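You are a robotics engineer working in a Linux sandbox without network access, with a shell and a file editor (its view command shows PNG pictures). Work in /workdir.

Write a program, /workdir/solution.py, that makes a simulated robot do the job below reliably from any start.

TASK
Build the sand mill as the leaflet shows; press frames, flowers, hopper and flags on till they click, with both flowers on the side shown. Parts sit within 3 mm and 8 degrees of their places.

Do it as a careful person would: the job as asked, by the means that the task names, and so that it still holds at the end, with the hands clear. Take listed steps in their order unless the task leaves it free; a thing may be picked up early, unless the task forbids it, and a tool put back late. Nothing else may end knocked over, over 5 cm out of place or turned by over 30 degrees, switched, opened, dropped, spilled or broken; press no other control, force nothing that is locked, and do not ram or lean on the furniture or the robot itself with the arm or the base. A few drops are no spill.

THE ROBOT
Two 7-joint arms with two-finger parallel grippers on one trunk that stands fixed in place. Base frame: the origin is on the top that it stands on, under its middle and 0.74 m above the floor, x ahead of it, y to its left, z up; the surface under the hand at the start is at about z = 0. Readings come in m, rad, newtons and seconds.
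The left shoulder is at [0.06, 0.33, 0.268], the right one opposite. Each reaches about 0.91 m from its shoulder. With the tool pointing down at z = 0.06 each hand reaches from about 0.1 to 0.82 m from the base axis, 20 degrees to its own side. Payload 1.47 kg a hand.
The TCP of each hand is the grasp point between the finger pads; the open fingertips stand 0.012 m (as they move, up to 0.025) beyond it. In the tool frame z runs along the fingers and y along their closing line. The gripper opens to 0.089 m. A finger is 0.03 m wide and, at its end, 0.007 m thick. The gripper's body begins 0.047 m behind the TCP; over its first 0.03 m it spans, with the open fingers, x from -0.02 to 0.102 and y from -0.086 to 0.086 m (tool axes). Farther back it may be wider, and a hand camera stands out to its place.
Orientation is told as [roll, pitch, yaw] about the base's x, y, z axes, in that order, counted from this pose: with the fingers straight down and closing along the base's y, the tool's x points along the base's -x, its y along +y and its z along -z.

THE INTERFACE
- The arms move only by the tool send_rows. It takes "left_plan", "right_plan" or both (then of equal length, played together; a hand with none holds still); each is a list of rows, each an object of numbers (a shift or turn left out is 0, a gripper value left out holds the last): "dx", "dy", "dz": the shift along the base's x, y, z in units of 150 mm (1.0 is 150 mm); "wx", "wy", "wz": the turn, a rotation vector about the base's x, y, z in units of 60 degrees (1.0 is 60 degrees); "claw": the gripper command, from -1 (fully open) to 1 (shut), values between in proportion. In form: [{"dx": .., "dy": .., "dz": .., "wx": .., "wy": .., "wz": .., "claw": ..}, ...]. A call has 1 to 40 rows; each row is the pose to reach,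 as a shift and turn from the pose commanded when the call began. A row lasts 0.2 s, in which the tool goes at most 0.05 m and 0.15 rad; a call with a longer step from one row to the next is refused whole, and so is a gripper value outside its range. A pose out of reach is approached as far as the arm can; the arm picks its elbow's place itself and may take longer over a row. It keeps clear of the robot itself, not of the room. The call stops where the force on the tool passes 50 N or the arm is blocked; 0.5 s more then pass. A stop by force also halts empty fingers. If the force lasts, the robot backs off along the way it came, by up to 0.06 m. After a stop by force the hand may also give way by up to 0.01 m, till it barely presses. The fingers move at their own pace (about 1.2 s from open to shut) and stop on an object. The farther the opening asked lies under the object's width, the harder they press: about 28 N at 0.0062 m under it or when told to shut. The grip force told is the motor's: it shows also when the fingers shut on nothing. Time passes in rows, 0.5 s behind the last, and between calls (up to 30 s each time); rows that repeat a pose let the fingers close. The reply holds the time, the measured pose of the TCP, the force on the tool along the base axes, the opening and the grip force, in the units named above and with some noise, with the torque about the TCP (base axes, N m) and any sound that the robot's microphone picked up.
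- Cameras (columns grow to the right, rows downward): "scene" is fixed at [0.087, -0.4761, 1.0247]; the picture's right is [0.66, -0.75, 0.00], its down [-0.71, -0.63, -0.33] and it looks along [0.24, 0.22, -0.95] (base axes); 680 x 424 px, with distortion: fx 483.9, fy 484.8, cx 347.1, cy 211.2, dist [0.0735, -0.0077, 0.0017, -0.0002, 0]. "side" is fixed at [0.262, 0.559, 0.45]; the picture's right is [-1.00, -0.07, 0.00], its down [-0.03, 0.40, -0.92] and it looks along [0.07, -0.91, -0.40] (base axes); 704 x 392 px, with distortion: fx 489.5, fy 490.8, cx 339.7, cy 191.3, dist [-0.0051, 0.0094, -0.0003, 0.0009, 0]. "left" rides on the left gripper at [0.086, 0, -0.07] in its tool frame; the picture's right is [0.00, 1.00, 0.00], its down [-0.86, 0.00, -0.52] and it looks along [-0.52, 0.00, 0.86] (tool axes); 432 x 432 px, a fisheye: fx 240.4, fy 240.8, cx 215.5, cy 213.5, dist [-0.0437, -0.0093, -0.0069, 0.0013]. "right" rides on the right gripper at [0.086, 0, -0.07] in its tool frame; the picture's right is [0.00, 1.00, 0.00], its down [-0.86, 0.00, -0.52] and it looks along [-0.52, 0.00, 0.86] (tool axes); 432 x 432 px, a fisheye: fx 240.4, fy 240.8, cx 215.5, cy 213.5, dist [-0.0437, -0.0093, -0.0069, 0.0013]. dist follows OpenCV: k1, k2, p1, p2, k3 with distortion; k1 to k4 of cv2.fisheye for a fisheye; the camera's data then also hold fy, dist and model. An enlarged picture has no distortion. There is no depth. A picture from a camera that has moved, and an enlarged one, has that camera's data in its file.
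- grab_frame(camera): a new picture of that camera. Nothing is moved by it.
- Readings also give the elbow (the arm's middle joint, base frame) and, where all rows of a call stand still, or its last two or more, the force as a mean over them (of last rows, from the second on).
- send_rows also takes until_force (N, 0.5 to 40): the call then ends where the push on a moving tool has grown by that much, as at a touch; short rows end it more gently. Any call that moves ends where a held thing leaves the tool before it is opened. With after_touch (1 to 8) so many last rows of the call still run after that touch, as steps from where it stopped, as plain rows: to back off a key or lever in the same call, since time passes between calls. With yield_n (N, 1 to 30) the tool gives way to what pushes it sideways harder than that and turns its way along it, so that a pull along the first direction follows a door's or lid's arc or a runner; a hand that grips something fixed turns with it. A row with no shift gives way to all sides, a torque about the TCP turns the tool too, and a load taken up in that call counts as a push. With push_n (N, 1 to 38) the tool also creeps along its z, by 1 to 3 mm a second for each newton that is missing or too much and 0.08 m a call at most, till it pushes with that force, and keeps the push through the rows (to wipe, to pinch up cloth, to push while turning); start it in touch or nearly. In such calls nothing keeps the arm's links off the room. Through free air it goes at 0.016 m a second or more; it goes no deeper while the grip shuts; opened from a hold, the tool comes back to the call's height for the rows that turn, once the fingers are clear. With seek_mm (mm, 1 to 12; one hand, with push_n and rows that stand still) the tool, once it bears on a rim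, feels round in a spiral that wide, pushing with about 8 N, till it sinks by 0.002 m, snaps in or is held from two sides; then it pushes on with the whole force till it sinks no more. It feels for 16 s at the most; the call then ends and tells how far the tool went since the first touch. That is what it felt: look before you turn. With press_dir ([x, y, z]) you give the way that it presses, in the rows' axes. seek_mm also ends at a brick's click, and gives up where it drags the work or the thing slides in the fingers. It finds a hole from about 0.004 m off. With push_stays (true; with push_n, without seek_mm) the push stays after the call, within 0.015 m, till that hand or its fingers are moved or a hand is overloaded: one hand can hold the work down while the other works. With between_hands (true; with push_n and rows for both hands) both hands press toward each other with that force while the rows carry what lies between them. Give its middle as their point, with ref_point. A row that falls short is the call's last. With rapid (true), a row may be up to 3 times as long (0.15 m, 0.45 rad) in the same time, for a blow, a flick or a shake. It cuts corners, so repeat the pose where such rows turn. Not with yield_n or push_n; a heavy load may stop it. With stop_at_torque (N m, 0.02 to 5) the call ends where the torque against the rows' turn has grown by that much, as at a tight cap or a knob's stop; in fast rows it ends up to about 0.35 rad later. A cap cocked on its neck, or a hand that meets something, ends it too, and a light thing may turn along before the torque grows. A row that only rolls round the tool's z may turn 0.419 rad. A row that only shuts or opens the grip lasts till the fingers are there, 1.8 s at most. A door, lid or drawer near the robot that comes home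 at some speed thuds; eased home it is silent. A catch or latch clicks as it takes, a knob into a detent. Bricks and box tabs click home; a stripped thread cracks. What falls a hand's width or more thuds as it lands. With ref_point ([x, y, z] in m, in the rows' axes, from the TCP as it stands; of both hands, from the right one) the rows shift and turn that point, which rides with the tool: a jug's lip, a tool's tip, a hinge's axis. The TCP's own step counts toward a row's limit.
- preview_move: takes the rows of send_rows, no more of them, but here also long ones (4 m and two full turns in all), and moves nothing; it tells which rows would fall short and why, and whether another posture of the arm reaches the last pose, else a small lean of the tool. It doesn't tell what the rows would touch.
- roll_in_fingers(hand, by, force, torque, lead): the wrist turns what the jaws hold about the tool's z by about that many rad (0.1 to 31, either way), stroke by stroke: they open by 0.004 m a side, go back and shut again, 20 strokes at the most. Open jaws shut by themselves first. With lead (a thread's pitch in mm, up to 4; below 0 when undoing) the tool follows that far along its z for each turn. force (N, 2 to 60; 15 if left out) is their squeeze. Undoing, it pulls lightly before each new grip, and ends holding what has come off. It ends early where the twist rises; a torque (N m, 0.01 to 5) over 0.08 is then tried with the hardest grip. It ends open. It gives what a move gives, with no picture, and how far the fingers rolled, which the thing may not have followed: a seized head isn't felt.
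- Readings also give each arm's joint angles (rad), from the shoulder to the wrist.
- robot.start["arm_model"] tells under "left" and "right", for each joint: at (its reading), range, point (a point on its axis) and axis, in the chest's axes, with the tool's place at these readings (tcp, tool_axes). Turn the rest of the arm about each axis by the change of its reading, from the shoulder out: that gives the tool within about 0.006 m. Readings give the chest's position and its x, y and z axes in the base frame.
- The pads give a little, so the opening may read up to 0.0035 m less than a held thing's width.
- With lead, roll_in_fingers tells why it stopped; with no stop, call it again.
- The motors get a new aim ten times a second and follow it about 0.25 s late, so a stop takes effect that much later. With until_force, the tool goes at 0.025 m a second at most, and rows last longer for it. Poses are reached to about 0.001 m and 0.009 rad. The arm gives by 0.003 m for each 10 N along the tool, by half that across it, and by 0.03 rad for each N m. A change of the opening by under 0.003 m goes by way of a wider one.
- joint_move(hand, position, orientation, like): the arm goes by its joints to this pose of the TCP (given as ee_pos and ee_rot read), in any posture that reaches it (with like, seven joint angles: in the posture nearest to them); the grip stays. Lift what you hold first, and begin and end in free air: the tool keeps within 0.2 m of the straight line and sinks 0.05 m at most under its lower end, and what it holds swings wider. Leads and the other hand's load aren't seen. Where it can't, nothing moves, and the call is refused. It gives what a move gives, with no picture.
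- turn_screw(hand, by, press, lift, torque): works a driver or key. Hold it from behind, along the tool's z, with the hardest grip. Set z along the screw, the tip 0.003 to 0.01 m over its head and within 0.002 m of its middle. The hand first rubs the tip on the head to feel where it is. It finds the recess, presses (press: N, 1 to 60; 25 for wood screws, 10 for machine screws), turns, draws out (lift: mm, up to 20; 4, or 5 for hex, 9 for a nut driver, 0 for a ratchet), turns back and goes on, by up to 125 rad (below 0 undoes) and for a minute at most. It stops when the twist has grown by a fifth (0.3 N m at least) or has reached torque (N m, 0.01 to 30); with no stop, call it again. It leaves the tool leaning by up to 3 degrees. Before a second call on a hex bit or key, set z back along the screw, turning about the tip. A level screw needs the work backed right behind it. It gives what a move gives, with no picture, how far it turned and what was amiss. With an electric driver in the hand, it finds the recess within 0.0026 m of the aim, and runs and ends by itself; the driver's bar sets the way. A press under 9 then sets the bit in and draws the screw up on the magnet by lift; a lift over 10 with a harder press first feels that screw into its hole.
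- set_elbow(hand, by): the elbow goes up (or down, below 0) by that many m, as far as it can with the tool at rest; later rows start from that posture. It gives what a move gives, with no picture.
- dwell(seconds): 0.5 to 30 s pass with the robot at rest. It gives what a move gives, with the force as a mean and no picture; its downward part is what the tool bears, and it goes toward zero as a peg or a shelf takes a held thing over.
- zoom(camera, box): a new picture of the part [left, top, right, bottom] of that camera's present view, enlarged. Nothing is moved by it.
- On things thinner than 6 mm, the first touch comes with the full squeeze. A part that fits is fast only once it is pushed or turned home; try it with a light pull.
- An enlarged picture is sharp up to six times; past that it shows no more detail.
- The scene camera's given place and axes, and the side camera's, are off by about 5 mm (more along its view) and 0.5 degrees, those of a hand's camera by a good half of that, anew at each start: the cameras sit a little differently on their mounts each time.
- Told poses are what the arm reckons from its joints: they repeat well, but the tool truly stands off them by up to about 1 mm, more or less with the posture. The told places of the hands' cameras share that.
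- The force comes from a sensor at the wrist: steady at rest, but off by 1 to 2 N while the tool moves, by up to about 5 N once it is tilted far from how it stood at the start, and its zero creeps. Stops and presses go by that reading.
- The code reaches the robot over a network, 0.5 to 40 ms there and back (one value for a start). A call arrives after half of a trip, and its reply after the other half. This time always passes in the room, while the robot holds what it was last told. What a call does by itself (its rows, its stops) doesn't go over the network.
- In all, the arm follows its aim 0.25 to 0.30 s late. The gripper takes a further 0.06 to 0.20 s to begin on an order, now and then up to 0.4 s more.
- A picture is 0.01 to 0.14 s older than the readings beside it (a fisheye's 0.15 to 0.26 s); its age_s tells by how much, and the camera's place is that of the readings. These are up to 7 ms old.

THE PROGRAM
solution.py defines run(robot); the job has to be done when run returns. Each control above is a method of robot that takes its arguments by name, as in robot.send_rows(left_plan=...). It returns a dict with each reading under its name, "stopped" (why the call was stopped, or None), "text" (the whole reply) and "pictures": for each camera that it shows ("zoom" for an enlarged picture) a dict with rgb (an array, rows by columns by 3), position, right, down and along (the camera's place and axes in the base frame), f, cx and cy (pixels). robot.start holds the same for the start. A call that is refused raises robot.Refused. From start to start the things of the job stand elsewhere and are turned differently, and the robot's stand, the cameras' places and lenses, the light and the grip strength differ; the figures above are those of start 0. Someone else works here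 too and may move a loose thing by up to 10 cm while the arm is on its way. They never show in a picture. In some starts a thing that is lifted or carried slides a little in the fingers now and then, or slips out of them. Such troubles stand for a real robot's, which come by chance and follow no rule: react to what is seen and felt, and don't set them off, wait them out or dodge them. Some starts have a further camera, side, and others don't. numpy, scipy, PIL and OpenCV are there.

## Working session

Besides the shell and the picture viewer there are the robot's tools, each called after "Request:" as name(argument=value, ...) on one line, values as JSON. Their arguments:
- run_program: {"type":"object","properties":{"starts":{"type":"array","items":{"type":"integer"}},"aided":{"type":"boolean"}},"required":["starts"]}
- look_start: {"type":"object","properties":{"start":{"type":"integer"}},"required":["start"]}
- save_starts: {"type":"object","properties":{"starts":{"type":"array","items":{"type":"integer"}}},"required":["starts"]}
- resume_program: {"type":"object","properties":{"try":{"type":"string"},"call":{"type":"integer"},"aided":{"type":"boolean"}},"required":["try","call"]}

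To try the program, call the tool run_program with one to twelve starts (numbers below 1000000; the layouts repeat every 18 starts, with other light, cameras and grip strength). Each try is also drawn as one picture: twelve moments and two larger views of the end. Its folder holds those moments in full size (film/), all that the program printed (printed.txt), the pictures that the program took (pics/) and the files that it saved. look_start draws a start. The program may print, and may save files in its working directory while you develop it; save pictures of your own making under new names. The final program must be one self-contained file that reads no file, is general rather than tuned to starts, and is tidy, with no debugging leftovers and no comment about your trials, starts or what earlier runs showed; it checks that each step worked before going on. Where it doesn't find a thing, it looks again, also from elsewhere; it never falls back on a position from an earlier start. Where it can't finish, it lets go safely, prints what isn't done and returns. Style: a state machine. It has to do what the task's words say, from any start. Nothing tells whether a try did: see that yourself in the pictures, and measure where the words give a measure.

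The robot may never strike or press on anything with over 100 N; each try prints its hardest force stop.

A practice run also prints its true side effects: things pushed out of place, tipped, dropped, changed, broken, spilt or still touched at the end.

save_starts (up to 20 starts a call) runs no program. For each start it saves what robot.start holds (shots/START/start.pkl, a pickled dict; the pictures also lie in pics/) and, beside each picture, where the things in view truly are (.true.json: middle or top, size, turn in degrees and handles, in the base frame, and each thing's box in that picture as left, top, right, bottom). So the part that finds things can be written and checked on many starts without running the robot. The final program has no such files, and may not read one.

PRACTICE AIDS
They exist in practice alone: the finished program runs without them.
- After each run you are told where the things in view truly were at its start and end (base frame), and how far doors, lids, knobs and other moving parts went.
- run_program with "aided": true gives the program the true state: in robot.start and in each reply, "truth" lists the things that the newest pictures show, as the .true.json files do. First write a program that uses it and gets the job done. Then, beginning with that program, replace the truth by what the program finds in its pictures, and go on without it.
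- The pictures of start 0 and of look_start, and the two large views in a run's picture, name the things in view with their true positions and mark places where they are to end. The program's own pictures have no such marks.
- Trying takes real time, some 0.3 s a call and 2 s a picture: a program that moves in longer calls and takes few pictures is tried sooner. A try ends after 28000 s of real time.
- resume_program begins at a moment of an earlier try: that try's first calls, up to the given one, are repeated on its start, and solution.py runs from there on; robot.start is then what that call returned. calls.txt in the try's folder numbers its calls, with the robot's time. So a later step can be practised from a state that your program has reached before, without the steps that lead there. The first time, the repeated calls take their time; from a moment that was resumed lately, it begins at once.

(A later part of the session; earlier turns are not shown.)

```bash
cd /workdir && wc -l src/*.py
```

```text
   102 src/a_geom.py
    96 src/b_mesh.py
   177 src/c_parts.py
   258 src/d_view.py
   216 src/e_arm.py
   232 src/f_hand.py
   307 src/g_find.py
   131 src/h_world.py
   202 src/i_move.py
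   143 src/j_grasp.py
   353 src/k_plan.py
   251 src/l_look.py
   376 src/m_job.py
  2844 total
```

```bash
cd /workdir && cat src/m_job.py
```

```text
# ---------------------------------------------------------------------------
# The job
# ---------------------------------------------------------------------------

MOST_TROUBLES = 24
PROBES = 1.8 * MM * np.array([0 * EY, EY, -EY, EX, -EX, 2 * EY, -2 * EY])   # where to feel for a socket
# A joint that comes open is heard, not seen. So these kinds are pressed in turn till all have clicked again:
# the floor and the roof for the frames under them, the others for themselves.
MENDING = [FLOOR, ROOF, FLOOR, HOPPER, ROOF, FLOOR, SHORT_FRAME, FLOOR, FLAG, ROOF, FLOOR, FLOWER, ROOF, FLOOR]


class State(Enum):
    SURVEY = auto()
    PLAN = auto()
    PICK_UP = auto()
    NUDGE = auto()
    HAND_OVER = auto()
    PUT_DOWN = auto()
    INSERT = auto()
    INSPECT = auto()
    PRESS_HOME = auto()
    RESEAT = auto()
    RECOVER = auto()
    FINISH = auto()


class Job:
    """The state machine. Each state's method does its step, checks it and returns the next state."""

    def __init__(self, robot):
        self.rig = Rig(robot)
        self.hands = self.rig.hands
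        self.world = World([hand.first_view for hand in self.hands] + [View(robot.start["pictures"]["scene"], Camera())])
        self.eyes = Eyes(self.rig, self.world)
        self.errand = None
        self.suspects = [seat for kind in MENDING for seat in self.world.seats if seat.kind is kind]
        self.straightened = []
        self.troubles = 0

    def run(self, state):
        while state:
            try:
                state = getattr(self, state.name.lower())()
            except Trouble as trouble:
                print(f"{state.name}: {trouble}")
                self.troubles += 1
                self.eyes.stale |= isinstance(trouble, Lost)
                self.world.berth += 3 * MM * isinstance(trouble, Refusal)
                state = State.RECOVER if self.troubles < MOST_TROUBLES else State.FINISH

    # Steps that the states share

    def open_joints(self):
        return max(0, sum(seat.filled and seat.clicks for seat in self.world.seats) - self.rig.clicks)

    def with_load(self):
        """The next state while a hand holds the errand's part."""
        if self.errand.failures > 2:
            self.errand.seat = None
        if self.errand.seat is None or self.errand.part.kind is BASE:
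            return State.PUT_DOWN
        return State.HAND_OVER if self.errand.handed_over else State.INSERT

    def enter(self, hand, poses):
        """Go to the first of the poses, to work along the others."""
        path = reach(self.world, hand, poses)
        hand.exit = poses[0]
        return path

    def leave(self, hand, step=10 * MM):
        hand.glide(hand.exit, step)
        hand.exit = None

    def feel_in(self, hand, part, grasp):
        tool = part.pose @ grasp.tool
        hand.glide(backed(tool, 40 * MM))
        if hand.feel(tool, 4, 3 * MM) > 3 * MM:
            raise Trouble(f"the fingers met something on their way to the {part.kind.name}")

    def close_on(self, hand, part, grasp):
        self.feel_in(hand, part, grasp)
        hand.grip(0)
        if not grasp.closed_at(hand.width):
            hand.grip(grasp.opening)
            raise Trouble(f"the fingers did not close on the {part.kind.name}")
        hand.load, hand.hold = part, inv(hand.pose) @ part.pose

    def let_go(self, hand, opening, back=BACK):
        hand.grip(opening)
        hand.load, hand.exit = None, backed(hand.pose, back)
        hand.lift_off(opening)
        self.leave(hand)
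        self.world.berth = 0.0

    def back_up(self, hand, seat):
        """Set a hand's shut fingertips where they hold the mill against the push on a seat."""
        tool = Planner(self.world, self.hands, None).backing(hand, seat)
        hand.grip(0)
        self.enter(hand, [backed(tool), tool])
        hand.glide(backed(tool, 30 * MM))
        tool = self.eyes.inspect(hand, seat.bearers[0])[1] @ inv(self.world.site) @ tool
        hand.glide(backed(tool, 6 * MM), 5 * MM)
        hand.glide(tool, 0.7 * MM)
        return hand

    def push(self, ways, most, done, still=None):
        """Push with each hand its way, without drifting and ever harder, till it is done. One hand may just hold still."""
        self.rig.call("dwell", seconds=0.5)
        pushes = [Push(hand, way) for hand, way in ways.items()]
        active = [push for push in pushes if push.hand is not still]
        for _ in range(18):
            force = min(push.force for push in active)
            if done() or force > 0.85 * most or max(push.depth for push in active) > 7 * MM:
                break
            load = min(1.35 * force + 1.2, most - 1)
            for push in active:
                push.advance()
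            self.rig.step({push.hand: push.aim(load) for push in pushes})

    def press(self, hand, seat, backer):
        """Press the held part into its seat till it clicks."""
        way, snaps = -self.world.way_out(seat), self.rig.snaps
        ways = {hand: way, backer: -way} if seat.kind is FLOWER else {hand: way}
        self.push(ways, 16 if seat.kind is TALL_FRAME else 5, lambda: self.rig.snaps > snaps, backer)
        if seat.kind is FLOWER:
            self.rig.step({h: h.pose for h in ways})

    # The states

    def survey(self):
        self.eyes.survey()
        world = self.world
        if any(hand.load for hand in self.hands):
            return self.with_load()
        if not world.mill:
            base = world.base
            world.site = choose_site(world, self.hands, base)
            if world.site is base.pose:
                world.loose.remove(base)
                world.seats[0].filled = True
        return State.PLAN

    def plan(self):
        self.world.tight = 0
        if self.world.open_seats:
            self.errand = next_errand(self.world, self.hands)
            return State.PICK_UP
        if self.open_joints() and self.suspects:
            return State.RESEAT if self.suspects[0].clicks else State.PRESS_HOME
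        return State.FINISH

    def pick_up(self):
        part, hand, grasp = self.errand.part, self.errand.hand, self.errand.grasp
        planner = Planner(self.world, self.hands, part, room=0.3)
        tool, lift = part.pose @ grasp.tool, planner.lift()
        hand.grip(grasp.opening)
        self.enter(hand, [backed(tool), tool, moved(tool, lift)])
        planned = part.pose
        self.eyes.locate(hand, part)
        part.pose = part.kind.nearest_twin(part.pose, planned)
        grasp = min(grasp.twins(part), key=lambda twin: norm(gap(tool, part.pose @ twin.tool)[1]))
        if part.kind.miss(part.pose, planned)[1] > 25 * DEG or not planner.fits(part.pose @ grasp.tool, grasp, lift):
            raise Trouble(f"seen from close by, the {part.kind.name} needs another grasp")
        if grasp.nudge is not None:
            self.errand.grasp = grasp
            return State.NUDGE
        self.close_on(hand, part, grasp)
        self.world.loose.remove(part)
        hand.exit = moved(hand.aim, lift)
        hand.glide(moved(hand.aim, 25 * MM * EZ), 5 * MM)
        self.leave(hand, 20 * MM)
        return self.with_load()

    def nudge(self):
        """Turn a cornered part between the closing fingers, toward a line in which it can be picked up."""
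        part, hand, grasp = self.errand.part, self.errand.hand, self.errand.grasp
        self.feel_in(hand, part, grasp)
        hand.grip(grasp.width)
        part.pose = part.pose @ grasp.tool @ grasp.nudge @ inv(grasp.tool)
        part.asides += 1
        self.let_go(hand, grasp.opening)
        self.eyes.locate(hand, part)
        return State.PLAN

    def hand_over(self):
        part, giver, taker = self.errand.part, self.errand.hand, self.errand.hand.other
        planner = Planner(self.world, self.hands, part)
        given = replace(self.errand.grasp, tool=inv(giver.hold))
        meeting = planner.meeting(giver, given, planner.takings(taker, self.errand.seat))
        if not meeting:
            raise Trouble(f"the hands cannot meet with the {part.kind.name}")
        grasp, part.pose = meeting
        giving, taking = part.pose @ given.tool, part.pose @ grasp.tool
        taker.grip(grasp.opening)
        reach(self.world, giver, [giving, backed(giving, 1.5 * BACK)])
        self.enter(taker, [backed(taking, 1.5 * BACK)])
        taker.glide(backed(taking, 45 * MM))
        part.pose = self.eyes.offered(taker)
        if norm(gap(taking, part.pose @ grasp.tool)[1]) > 15 * DEG:
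            raise Trouble(f"the {part.kind.name} has turned in the fingers")
        self.close_on(taker, part, grasp)
        self.errand = replace(self.errand, hand=taker, grasp=grasp, handed_over=False)
        taker.exit = None
        self.let_go(giver, given.opening, 1.5 * BACK)
        return State.INSERT

    def put_down(self):
        part, hand, seat = self.errand.part, self.errand.hand, self.errand.seat
        grasp = replace(self.errand.grasp, tool=inv(hand.hold))
        part.pose = hand.pose @ hand.hold
        goal = self.world.site if seat else Planner(self.world, self.hands, part).spot(hand, grasp, self.errand.spots_tried)
        if goal is None:
            self.world.tight = 2
            raise Trouble(f"there is no place to put the {part.kind.name} down")
        self.errand.spots_tried += (goal,)
        tool = goal @ grasp.tool
        self.enter(hand, [moved(tool, HOVER * EZ), tool, backed(tool)])
        hand.feel(moved(tool, -1 * MM * EZ), 3, 2 * MM)
        part.pose = laid_down(part.kind, hand.pose @ hand.hold)
        part.asides += 1
        self.world.loose.append(part)
        self.let_go(hand, grasp.opening)
        self.eyes.locate(hand, part)
        if seat:
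            self.world.loose.remove(part)
            self.world.site, seat.filled = part.pose, True
        return State.PLAN

    def insert(self):
        world, hand, seat = self.world, self.errand.hand, self.errand.seat
        grasp = replace(self.errand.grasp, tool=inv(hand.hold))
        goal = Planner(world, self.hands, hand.load, room=0.5).placing(hand, self.errand.grasp, seat)[1]
        if goal is None:
            self.errand.seat = None
            raise Trouble(f"the {hand.name} hand cannot get the {seat.kind.name} to its seat")
        site, way = world.site, world.way_out(seat)
        seat.local = inv(site) @ goal

        def tool(out):
            return moved(site @ seat.local, way * out) @ inv(hand.hold)

        path = self.enter(hand, [tool(seat.free + HOVER), tool(0), backed(tool(0))])
        pieces = [(seat.kind, moved(goal, way * seat.free))] + [world.seated(bearer).piece for bearer in seat.bearers[-2:]]
        self.eyes.watch(hand.other, pieces, hand.balls(path))
        for out in (15 * MM, 4 * MM):
            hand.glide(tool(seat.free + out), 5 * MM)
            site = self.eyes.sight(hand, seat, site)
            if abs(gap(inv(grasp.tool), hand.hold)[1][1]) > 6 * DEG:
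                self.errand.grasp = replace(grasp, tool=inv(hand.hold))
                raise Trouble(f"the {seat.kind.name} has turned in the fingers")
        backer = self.back_up(hand.other, seat) if seat.backed else None
        hand.exit, snaps = tool(seat.free + HOVER), self.rig.snaps
        for probe in PROBES if seat.kind in (RAKE, SPADE) else PROBES[:1]:
            hand.glide(moved(tool(seat.free + 2 * MM), probe), 1 * MM)
            if hand.feel(moved(tool(seat.drop or 2 * MM), probe)) < (4 if self.rig.snaps > snaps else 1.5) * MM:
                break
        else:
            raise Trouble(f"the {seat.kind.name} caught on its way in")
        if seat.clicks:
            self.press(hand, seat, backer)
        seat.filled = True
        self.let_go(hand, grasp.opening)
        if backer:
            self.leave(backer)
        if seat.clicks and self.rig.snaps == snaps:
            self.suspects.insert(0, seat)
            return State.RESEAT
        return State.INSPECT

    def inspect(self):
        seat = self.errand.seat
        part, site = self.eyes.inspect(self.errand.hand, seat)
        off, angle = seat.kind.miss(part.pose, site @ seat.local)
        if seat.bearers[0].kind is BASE:
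            self.world.site = laid_down(BASE, site)
        if seat.takes(part, site):
            return State.PLAN
        if not seat.clicks or off > 5 * MM:
            self.world.loose.append(part)
            seat.filled = False
        elif seat not in self.straightened:
            self.straightened.append(seat)
            self.suspects.insert(0, seat)
            return State.RESEAT
        raise Trouble(f"the {seat.kind.name} sits {off / MM:.1f} mm and {angle / DEG:.0f} degrees off")

    def press_home(self):
        """Press on both ends of a plate at once, so that the frames under it click again."""
        seat, tools = self.suspects.pop(0), {}
        self.world.tight = 1
        for hand in self.hands:
            tool = moved(plate_end(self.world.site, seat, hand.arm.mirror), 4 * MM * EZ)
            hand.grip(STRADDLE)
            self.enter(hand, [backed(tool), tool])
            hand.glide(backed(tool, 30 * MM))
            tools[hand] = self.eyes.inspect(hand, seat)[0].pose @ inv(self.world.seated(seat).pose) @ tool
        for hand, tool in tools.items():
            hand.glide(tool, 4 * MM)
        for _ in range(14 if seat.kind is FLOOR else 1):
            heard = self.rig.snaps + self.rig.pops
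            self.rig.step({hand: moved(tool, -2 * MM * EZ) for hand, tool in tools.items()})
            self.push(dict.fromkeys(tools, -EZ), 18 if seat.kind is FLOOR else 6, lambda: not self.open_joints())
            self.rig.step({hand: moved(hand.pose, 3 * MM * EZ) for hand in tools}, relax=True)
            if not self.open_joints() or self.rig.snaps + self.rig.pops == heard:
                break
        for hand in self.hands:
            self.leave(hand)
        return State.PLAN

    def reseat(self):
        """Draw a part a little way out of its seat, turn it straight and press it in again."""
        self.errand = reseating_errand(self.world, self.hands, self.suspects.pop(0))
        if not self.errand:
            return State.PLAN
        hand, grasp, seat = self.errand.hand, self.errand.grasp, self.errand.seat
        tool = self.errand.part.pose @ grasp.tool
        hand.grip(grasp.opening)
        self.enter(hand, [backed(tool), tool])
        hand.glide(backed(tool, 40 * MM))
        part, site = self.eyes.inspect(hand, seat)
        self.close_on(hand, part, grasp)
        straight = seat.kind.nearest_twin(site @ seat.local, part.pose)
        twist = swing(part.pose[:3, 2], straight[:3, 2]) if seat.kind is FLOWER else EZ * gap(part.pose, straight)[1]
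        tool = turn(twist, apply(part.pose, 8 * MM * EZ)) @ hand.aim
        try:
            backer = self.back_up(hand.other, seat) if seat.backed else None
            hand.glide(moved(tool, 2.5 * MM * self.world.way_out(seat)), 1 * MM)
            self.press(hand, seat, backer)
        finally:
            self.let_go(hand, grasp.opening)
        if backer:
            self.leave(backer)
        return State.INSPECT

    def recover(self):
        """Get the hands out, then try again, put the load down or look the table over."""
        for hand in self.hands:
            if hand.load and not self.errand.grasp.closed_at(hand.width):
                hand.load, self.eyes.stale = None, True
                hand.grip(self.errand.grasp.opening)
            if hand.exit is not None:
                hand.exit, way_out = None, hand.exit
                hand.glide(way_out, 10 * MM)
        if self.errand:
            self.errand.part.setbacks += (self.errand,)
        if not any(hand.load for hand in self.hands):
            return State.SURVEY if self.eyes.stale else State.PLAN
        self.errand.failures += 1
        if self.errand.failures % 2 == 0 and self.eyes.stale:
            return State.SURVEY
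        return self.with_load()

    def finish(self):
        """Lay down what is still held, take the hands clear and tell what is left undone."""
        for hand in self.hands:
            with contextlib.suppress(Trouble):
                if hand.exit is not None:
                    self.leave(hand)
                if hand.load:
                    self.errand.seat = None
                    self.put_down()
            with contextlib.suppress(Trouble):
                if hand.load:
                    hand.feel(moved(hand.aim, -hand.aim[2, 3] * EZ), step=5 * MM)
                    self.let_go(hand, hand.width + 10 * MM)
                if self.world.site is not None:
                    visit(self.world, hand, perches(self.world, hand))
        for seat in self.world.open_seats:
            print(f"Not done: the {seat.kind.name} is not in its place")
        if self.open_joints():
            print(f"Not done: {self.open_joints()} of the joints did not click")
        return None


def run(robot):
    Job(robot).run(State.SURVEY)
```

```bash
cd /workdir && cat x/k6.py && cat x/mk.py && cat src/k_plan.py
```

```text
def next_errand(world,hands):
    for p in world.loose:
        if p.kind in (FLAG,FLOWER,HOPPER) and not p.asides and (norm((p.middle-hands[1].arm.shoulder)[:2])<.17 or world.wall_gaps(p.skin).min()<.015):
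            for world.tight in (0,1,2):
                e=errand_for(world,hands,p,None)
                if e: log('tight',world.tight);return e
            log('no errand',p.kind.name)
    raise RuntimeError('end')
CAP[0]=220;MOST_TROUBLES=7
# python3 x/mk.py [extra] [run call]
import sys,glob,pickle,zlib,base64,ast
s=''.join(open(f).read() for f in sorted(glob.glob('src/*.py'))).replace('    unknowns = [*bodies','    _views[0] = list(views.values())\n    unknowns = [*bodies')+open('x/dev.py').read()
a=sys.argv[1:]
if a and not a[0][0].isdigit(): s+=open(f'x/{a.pop(0)}.py').read()
if a:
    d=glob.glob(f'runs/{a[0]}*');assert len(d)==1,d
    S=pickle.load(open(d[0]+'/snap.pkl','rb'));s+=f"\nRESUME={base64.b64encode(zlib.compress(pickle.dumps((S['static'],S[int(a[1])],int(a[1])))))!r}\n"
ast.parse(s);open('solution.py','w').write(s)
# ---------------------------------------------------------------------------
# Planning: which hand takes a part by which grasp, and where to
# ---------------------------------------------------------------------------

BACK = 60 * MM    # a hand comes and leaves so far along its fingers
HOVER = 45 * MM   # a held part starts its way in so far before it meets anything
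STRADDLE = 44 * MM   # open so wide, the fingers pass a flower and still stand on a plate


@dataclass
class Errand:
    """A part to be fetched for a seat, or without one to be set aside."""

    part: Part
    hand: Hand
    grasp: Grasp
    seat: Seat = None
    handed_over: bool = False
    cost: float = 0.0
    failures: int = 0
    spots_tried: tuple = ()


def backed(tool, by=BACK):
    return tool @ shift(z=-by)


def lean(tool):
    return math.acos(np.clip(-tool[2, 2], -1, 1))


def grippers_apart(a, b):
    """Whether two grasps leave each other room to come and go."""
    if a.tool[:3, 2] @ b.tool[:3, 2] > 0.75:
        return False
    for one, other in ((a, b), (b, a)):
        balls = balls_at(inv(one.tool) @ other.tool, box_balls(gripper_boxes(other.opening), 9 * MM))
        if (box_distance(swept_boxes(one.opening, BACK), balls[:, :3]) < balls[:, 3]).any():
            return False
    return True


class Planner:
    """Plans for one part among the other things as they stand, with that share of the usual room round the gripper."""

    def __init__(self, world, hands, part, room=1.0):
        self.world, self.part, self.room = world.without(part), part, room * (0.5 if world.tight else 1)
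        self.points = self.world.points()
        self.spaces = {hand: Space(self.world, hand) for hand in hands}

    def clear(self, tool, width, back=0.0):
        """Whether the gripper touches nothing at that pose and on its way back."""
        boxes = swept_boxes(width, back, self.room)
        corners = apply(tool, box_corners(boxes))
        if corners[:, 2].min() < -1.2 * MM or self.world.wall_gaps(corners).min() < (-15 * MM if self.world.tight else 0):
            return False
        points = self.points[((self.points > corners.min(0)) & (self.points < corners.max(0))).all(1)]
        points = apply(inv(tool), points)[:, None]
        return not ((points > boxes[..., 0]) & (points < boxes[..., 1])).all(2).any()

    def fits(self, tool, grasp, way):
        """Whether the gripper has room to come and close at that pose, and to carry the part along the way."""
        return (self.clear(tool, grasp.opening, BACK)
                and all(self.clear(moved(tool, way * share), grasp.width) for share in (0, 0.3, 0.6, 1)))

    def strain(self, hand, width, poses):
        """How awkward and how tight a way through the poses is for a hand at that opening."""
        space = self.spaces[hand]
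        space.tool = hand.tool_balls(width)
        path = space.work(poses)
        if path is None:
            return math.inf
        return hand.arm.strain(path).max() + max(0, 0.8 - space.spare(path, at_work=True).min() / (20 * MM))

    def lift(self):
        """The way up that takes the part above its neighbours."""
        around = np.linalg.norm((self.points - self.part.middle)[:, :2], axis=1) < self.part.kind.radius + 30 * MM
        return EZ * min(0.13, max(self.points[around, 2].max(initial=0) - self.part.skin[:, 2].min(), 0) + HOVER)

    def picks(self, grasps, useful=lambda hand, grasp, twin: True):
        """The grasps, and the errands that lift the part by a useful twin of them, roughly the best first."""
        lift, setbacks = self.lift(), self.part.setbacks
        twins = [(grasp.cost + 1.5 * lean(self.part.pose @ twin.tool) ** 2 + 0.05 * RANDOM.random()
                  + sum(twin.likeness(errand.grasp) for errand in setbacks), twin, grasp)
                 for grasp in grasps for twin in grasp.twins(self.part)]
        twins.sort(key=lambda entry: entry[0])
        options = ((cost, twin, grasp, hand) for cost, twin, grasp in twins
                   if lean(tool := self.part.pose @ twin.tool) < 65 * DEG and self.fits(tool, twin, lift)
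                   for hand in self.spaces if useful(hand, grasp, twin))
        for cost, twin, grasp, hand in itertools.islice(options, 500):
            tool = self.part.pose @ twin.tool
            strain = self.strain(hand, twin.opening, [backed(tool), tool, moved(tool, lift)])
            strain += 0.4 * sum(errand.hand is hand for errand in setbacks)
            if strain < math.inf:
                yield grasp, Errand(self.part, hand, twin, cost=cost + strain)

    def may_press(self, hand, seat):
        """Whether the other hand can back this one up at the seat, if that is needed."""
        return not seat.backed or seat.local[0, 3] * hand.arm.mirror > 0 and self.backing(hand.other, seat) is not None

    def placing(self, hand, grasp, seat):
        """The cost and the part's pose for the best way to seat it by that grasp."""
        if not self.may_press(hand, seat):
            return math.inf, None
        goal, way = self.world.seated(seat).pose, self.world.way_out(seat) * (seat.free + HOVER)
        if seat.kind.folds in (1, 2):
            goals = goal @ seat.kind.twins
        else:
            upright = heading(goal[2]) - heading(-grasp.tool[:, 2])
            goals = [goal @ turn(EZ * (upright + angle * DEG)) for angle in range(0, 360, 30)]
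        best = math.inf, None
        for goal in sorted(goals, key=lambda T: lean(T @ grasp.tool)):
            tool = goal @ grasp.tool
            cost = 3 * lean(tool)
            if cost < min(best[0], 4.5) and self.fits(tool, grasp, way):
                cost += self.strain(hand, grasp.opening, [moved(tool, way), tool, backed(tool)])
                best = (cost, goal) if cost < best[0] else best
        return best

    def backing(self, hand, seat):
        """The pose in which a hand can hold the mill against the push on a seat, or None."""
        return next((tool for tool in backing_poses(self.world.site, seat) if self.clear(backed(tool, 4 * MM), 0, BACK)
                     and self.strain(hand, 0, [backed(tool), tool]) < math.inf), None)

    def direct(self, seat):
        """The best errand that takes the part to the seat in one hand, or None."""
        placings = {(hand, grasp): self.placing(hand, grasp, seat)[0]
                    for hand in self.spaces for grasp in GRASPS[seat.kind] if grasp.seats}
        picks = self.picks([grasp for grasp in GRASPS[seat.kind] if grasp.seats],
                           lambda hand, grasp, twin: placings[hand, grasp] < math.inf)
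        errands = (replace(errand, seat=seat, cost=errand.cost + placings[errand.hand, grasp]) for grasp, errand in picks)
        return min(itertools.islice(errands, 16), key=lambda errand: errand.cost, default=None)

    def takings(self, hand, seat):
        """The grasps by which a hand can seat the part, the best first."""
        costs = {grasp: grasp.cost + self.placing(hand, grasp, seat)[0] for grasp in GRASPS[seat.kind] if grasp.seats}
        grasps = [grasp for grasp in sorted(costs, key=costs.get) if costs[grasp] < math.inf]
        return [twin for grasp in grasps for twin in grasp.twins(self.part)[::1 if seat.kind.folds else 3]]

    def meeting(self, giver, given, takings):
        """A grasp for the other hand and the part's pose for a handover, or None."""
        taker = giver.other
        places = lattice((0.26, 0.32, 0.38), np.arange(-0.16, 0.17, 0.04), (0.12, 0.2, 0.28, 0.37)).reshape(-1, 3)
        places = places[self.spaces[giver].things.query(places)[0] > 0.1]
        turns = np.array([pose(axes=R) for R in Rotation.random(1000, RANDOM).as_matrix()])
        for taken in itertools.islice((grasp for grasp in takings if grippers_apart(given, grasp)), 4):
            grasps = {giver: given, taker: taken}
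            ease = sum((turns @ grasp.tool)[:, :3, 2] @ (0, hand.arm.mirror, -1) for hand, grasp in grasps.items())
            poses = np.array([moved(axes, RANDOM.choice(places)) for axes in turns[np.argsort(-ease)[:16]] for _ in range(3)])
            costs = 2 * poses[:, 2, 3] + sum(self.spaces[hand].strains(backed(poses @ grasp.tool, 1.5 * BACK))
                                             for hand, grasp in grasps.items())
            for T in poses[np.argsort(costs)[:min(8, np.isfinite(costs).sum())]]:
                giving, taking = T @ given.tool, T @ taken.tool
                paths = {giver: self.spaces[giver].work([giving, backed(giving, 1.5 * BACK)]),
                         taker: self.spaces[taker].work([backed(taking, 1.5 * BACK), taking])}
                if all(path is not None and self.spaces[hand].spare(path).min() > 0 for hand, path in paths.items()) and all(
                        ball_gaps(hand.arm.balls(path), hand.other.balls(paths[hand.other])).min() > 30 * MM + self.world.berth
                        for hand, path in paths.items()):
                    return taken, T
        return None

    def handed_over(self, seat, grasps):
        """An errand that lifts the part by one of the grasps and takes it to the seat by way of the other hand, or None."""
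        takings = {hand: self.takings(hand.other, seat) for hand in self.spaces}
        picks = self.picks(grasps, lambda hand, _, twin: any(grippers_apart(twin, grasp) for grasp in takings[hand]))
        for errand in sorted((errand for _, errand in itertools.islice(picks, 6)), key=lambda errand: errand.cost):
            if self.meeting(errand.hand, errand.grasp, takings[errand.hand]):
                return replace(errand, seat=seat, handed_over=True)
        return None

    def spots(self, hand, grasp):
        """Free places on the table, best in reach of both hands, where the hand can put the part down.

        If the grasp does not let it lie, the part is let go leaning or standing.
        """
        kind, site = self.part.kind, self.world.site
        places = lattice(np.arange(0.1, 0.5, 0.02), np.arange(self.world.low[1] + 0.11, 0.3, 0.02)).reshape(-1, 2)
        feet = np.concatenate([circle(0.1) + h.arm.shoulder[:2] for h in hand.rig.hands] + [circle(0.1)])
        filled = np.r_[self.points[:, :2], apply(site, BASE.skin * 1.3)[:, :2], feet]
        room = cKDTree(filled[spread(filled, 5 * MM)]).query(places)[0] - kind.radius
        costs = (np.linalg.norm(places - (0.28, -0.05), axis=1) + 0.4 * np.linalg.norm(places - self.part.middle[:2], axis=1)
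                 - 3 * np.minimum(room, 0.04))
        places = places[[i for i in np.argsort(costs) if room[i] > 10 * MM]]
        places = places[np.sort(spread(places, 0.05))[:30]]
        lying = laid_down(kind, self.part.pose)
        for share in (0, 0.4, 1):
            T = turn(share * swing((lying @ grasp.tool)[:3, 2], -EZ)) @ lying
            T = moved(T, -np.r_[apply(T, kind.middle)[:2], apply(T, kind.corners)[:, 2].min()])
            lowest = apply(T @ grasp.tool, box_corners(swept_boxes(grasp.opening)))[:, 2].min()
            T = moved(T, EZ * np.clip(1 * MM - lowest, 0, 15 * MM))
            for place in places:
                tools = [shift(*place) @ turn(EZ * yaw * DEG) @ T @ grasp.tool for yaw in range(0, 360, 45)]
                strains = [self.strain(hand, grasp.opening, [moved(tool, HOVER * EZ), tool, backed(tool)])
                           if self.fits(tool, grasp, HOVER * EZ) else math.inf for tool in tools]
                if min(strains) < math.inf:
                    yield tools[np.argmin(strains)] @ inv(grasp.tool)

    def spot(self, hand, grasp, tried):
        """Where to put the part down, or None: if possible away from the spots tried, and handy for its seat."""
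        kind, spots = self.part.kind, list(itertools.islice(self.spots(hand, grasp), 10))
        spots = [T for T in spots if all(norm(gap(T, other)[0]) > 0.08 for other in tried)] or spots
        seat = next((seat for seat in self.world.open_seats if seat.kind is kind and kind not in (BASE, FLAG)), None)
        handy = (T for T in spots if seat and Planner(self.world.before(seat), self.spaces, Part(kind, laid_down(kind, T))).direct(seat))
        return next(itertools.chain(handy, spots), None)

    def aside(self, grasps):
        """An errand that lifts the part by one of the grasps and sets it aside, or None."""
        if self.part.asides > (3 if self.world.tight else 1) or self.part.in_holder and self.part.kind is not FLOWER:
            return None
        errands = sorted((errand for _, errand in itertools.islice(self.picks(grasps), 6)), key=lambda errand: errand.cost)
        return next((errand for errand in errands if next(self.spots(errand.hand, errand.grasp), None) is not None), None)


def lies_on(part, under):
    """Whether some of the part is straight above the other."""
    skin, below = part.skin, under.skin
    pairs = cKDTree(skin[:, :2]).sparse_distance_matrix(cKDTree(below[:, :2]), 1.5 * MM, output_type="ndarray")
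    return len(pairs) > 0 and skin[pairs["i"], 2].mean() > below[pairs["j"], 2].mean()


def errand_for(world, hands, part, seat):
    """The errand that gets the part to its seat, or else to a free place from where it may get there; or None."""
    planner = Planner(world, hands, part)
    if seat and not any(planner.takings(hand, seat) for hand in hands):
        return None
    usual, odd = GRASPS[part.kind], ODD_GRASPS[part.kind]
    errand = planner.aside(usual) if len(part.setbacks) >= 2 + 3 * part.asides else None
    errand = errand or seat and (planner.direct(seat) or planner.handed_over(seat, usual)) or planner.aside(usual)
    if errand or not world.tight:
        return errand
    return seat and part.kind is not FLAG and planner.handed_over(seat, odd) or planner.aside(odd)


def freeing_errand(world, hands, part, seat=None, depth=2):
    """The errand for the part, or else one that clears away what hinders it; or None."""
    hindrances = [other for other in world.loose if other is not part and other.kind is FLAG and lies_on(other, part)]
    errand = None if hindrances else errand_for(world, hands, part, seat)
    if errand or not depth:
        return errand
    if not hindrances:
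        def distance(other):
            return min(norm(other.middle - part.middle), 0.4 * norm(other.middle - world.seated(seat).middle) if seat else 1)

        around = sorted((other for other in world.loose if other is not part and distance(other) < 0.12), key=distance)
        groups = [[other] for other in around] + [around] * (len(around) > 1)
        hindrances = next((group for group in groups if errand_for(world.without(*group), hands, part, seat)), [])
    clearing = (freeing_errand(world, hands, other, depth=depth - 1) for other in hindrances)
    return next(filter(None, clearing), None) or errand_for(world, hands, part, seat)


def reseating_errand(world, hands, seat):
    """The best way to take hold of a seated part once more, or None."""
    part = world.seated(seat)
    planner = Planner(world.but(seats=[other for other in world.seats if other is not seat]), hands, part)
    grasps = WAIST_GRASPS if seat.kind is SHORT_FRAME else [grasp for grasp in GRASPS[seat.kind] if grasp.seats]
    errands = []
    for grasp in (twin for grasp in grasps for twin in grasp.twins(part)):
        tool = part.pose @ grasp.tool
        if lean(tool) < 80 * DEG and planner.fits(tool, grasp, 3 * MM * world.way_out(seat)):
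            for hand in (hand for hand in hands if planner.may_press(hand, seat)):
                strain = planner.strain(hand, grasp.opening, [backed(tool), tool])
                errands.append(Errand(part, hand, grasp, seat, cost=grasp.cost + strain))
    return min((errand for errand in errands if errand.cost < math.inf), key=lambda errand: errand.cost, default=None)


def backing_poses(site, seat):
    """Poses in which shut fingertips hold the mill against the push on a seat, the best first.

    For a flower they stand against the short end of its axle, for a flag just over the roof's other end.
    """
    x, _, z = seat.local[:3, 3]
    if seat.kind is FLOWER:
        touch = pose((-36 * MM, 0, z), np.c_[EZ, -EY, EX])
        stances, aside = ((20, 0, 13), (30, 0, 14), (30, 90, 6.5), (30, -90, 6.5)), 3.5
    else:
        end = -np.sign(x)
        touch = pose((46 * MM * end, -25 * MM, z + 0.8 * MM), np.c_[EX * end, -EY * end, -EZ])
        stances, aside = ((40, 90, 7), (40, -90, 7), (30, 90, 7), (30, -90, 7)), 0
    return [site @ touch @ turn(EZ * roll * DEG) @ turn(EY * -pitch * DEG) @ shift(-edge * MM, aside * MM, -tip_reach(0))
            @ turn(EZ * spin * DEG) for roll in (0, 30, -30) for pitch, spin, edge in stances]


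def plate_end(site, seat, end):
    """The pose in which the lower corners of both fingertips touch the top of a plate at its +x or -x end."""
    touch = pose(seat.local[:3, 3] + (46.5 * MM * end, 0, 12 * MM), np.c_[-EX * end, EY * end, -EZ])
    return site @ touch @ turn(EY * 72 * DEG) @ shift(15 * MM, 0, -tip_reach(STRADDLE))


def crowding(world):
    """The loose parts that lie where the mill is to be, or too near it to be picked up once it has grown."""
    footprint = cKDTree(apply(world.site, BASE.skin)[:, :2])
    parts = []
    for part in world.loose:
        if part.kind is not BASE:
            x, y, _ = np.abs(apply(inv(world.site), part.middle))
            by_tower = math.hypot(max(x - 0.05, 0), max(y - 0.03, 0)) < 0.07 and part.kind not in (TALL_FRAME, BIG_WHEEL)
            if by_tower or footprint.query(part.skin[:, :2])[0].min() < 5 * MM:
                parts.append(part)
    return parts


def workable(world, hands):
    """Whether the hands have room at the world's site to press on the floor, and for the flowers, the tools and the flags."""
    tools = [part for part in world.loose if part.kind in (RAKE, SPADE)]
    for seat in world.seats:
        if seat.kind is FLOOR:
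            finished = world.before(world.seats[-1]).but(loose=[], tight=1)
            ends = {hand: plate_end(world.site, seat, hand.arm.mirror) for hand in hands}
            if any(Space(finished, hand).work([backed(tool), tool]) is None for hand, tool in ends.items()):
                return False
        elif seat.kind in (FLOWER, RAKE, SPADE, FLAG):
            planner = Planner(world.before(seat).but(loose=tools), hands, world.seated(seat))
            if not any(planner.placing(hand, grasp, seat)[0] < math.inf for hand in hands[seat.kind is not FLAG:]
                       for grasp in GRASPS[seat.kind] if grasp.seats):
                return False
    return True


def choose_site(world, hands, base):
    """Where to build: where the base lies if that will do, or else close by with the flowers' side to the right."""
    sites = [shift(x, base.pose[1, 3] + y) @ turn(EZ * -90 * DEG)
             for x in np.arange(0.24, 0.41, 0.02) for y in np.arange(-0.08, 0.09, 0.02)]
    if abs(wrap(heading(base.pose[:, 0]) + 90 * DEG)) < 15 * DEG:
        sites.append(base.pose)
    fixed = world.but(loose=[]).points()
    fixed = cKDTree(fixed[fixed[:, 2] < 0.05, :2])
    options = []
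    for site in sites:
        crowd = crowding(world.but(site=site))
        room = fixed.query(apply(site, BASE.skin[::5])[:, :2])[0].min()
        if room > (0 if site is base.pose else 10 * MM) and not any(part.kind in (SHORT_FRAME, RAKE, SPADE) for part in crowd):
            cost = norm(gap(site, base.pose)[0]) + abs(site[0, 3] - 0.32) + 0.1 * (len(crowd) + (site is not base.pose))
            options.append((cost, world.but(site=site).without(base, *crowd)))
    for _, option in sorted(options, key=lambda entry: entry[0]):
        if workable(option, hands):
            return option.site
    raise Lost("there is no room to build the mill")


def next_errand(world, hands):
    """What to do next for the first open seat. Parts that there is no way to fetch are forgotten, to be found anew."""
    seat = world.open_seats[0]
    crowd = crowding(world) if len(world.mill) <= 1 else []
    wanted = [(part, None) for part in crowd] or [(part, seat) for part in world.loose if part.kind is seat.kind]
    for world.tight, depth in ((0, 0), (1, 0), (0, 2), (2, 0), (2, 2)):
        errands = [errand for part, goal in wanted if (errand := freeing_errand(world, hands, part, goal, depth))]
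        if errands:
            return min(errands, key=lambda errand: (errand.seat is None, errand.handed_over, errand.cost))
    world.berth = 0.0
    world.loose = [part for part in world.loose if part.kind is BASE or all(part is not other for other, _ in wanted)]
    raise Lost(f"no way was found to fetch the {seat.kind.name}")
```

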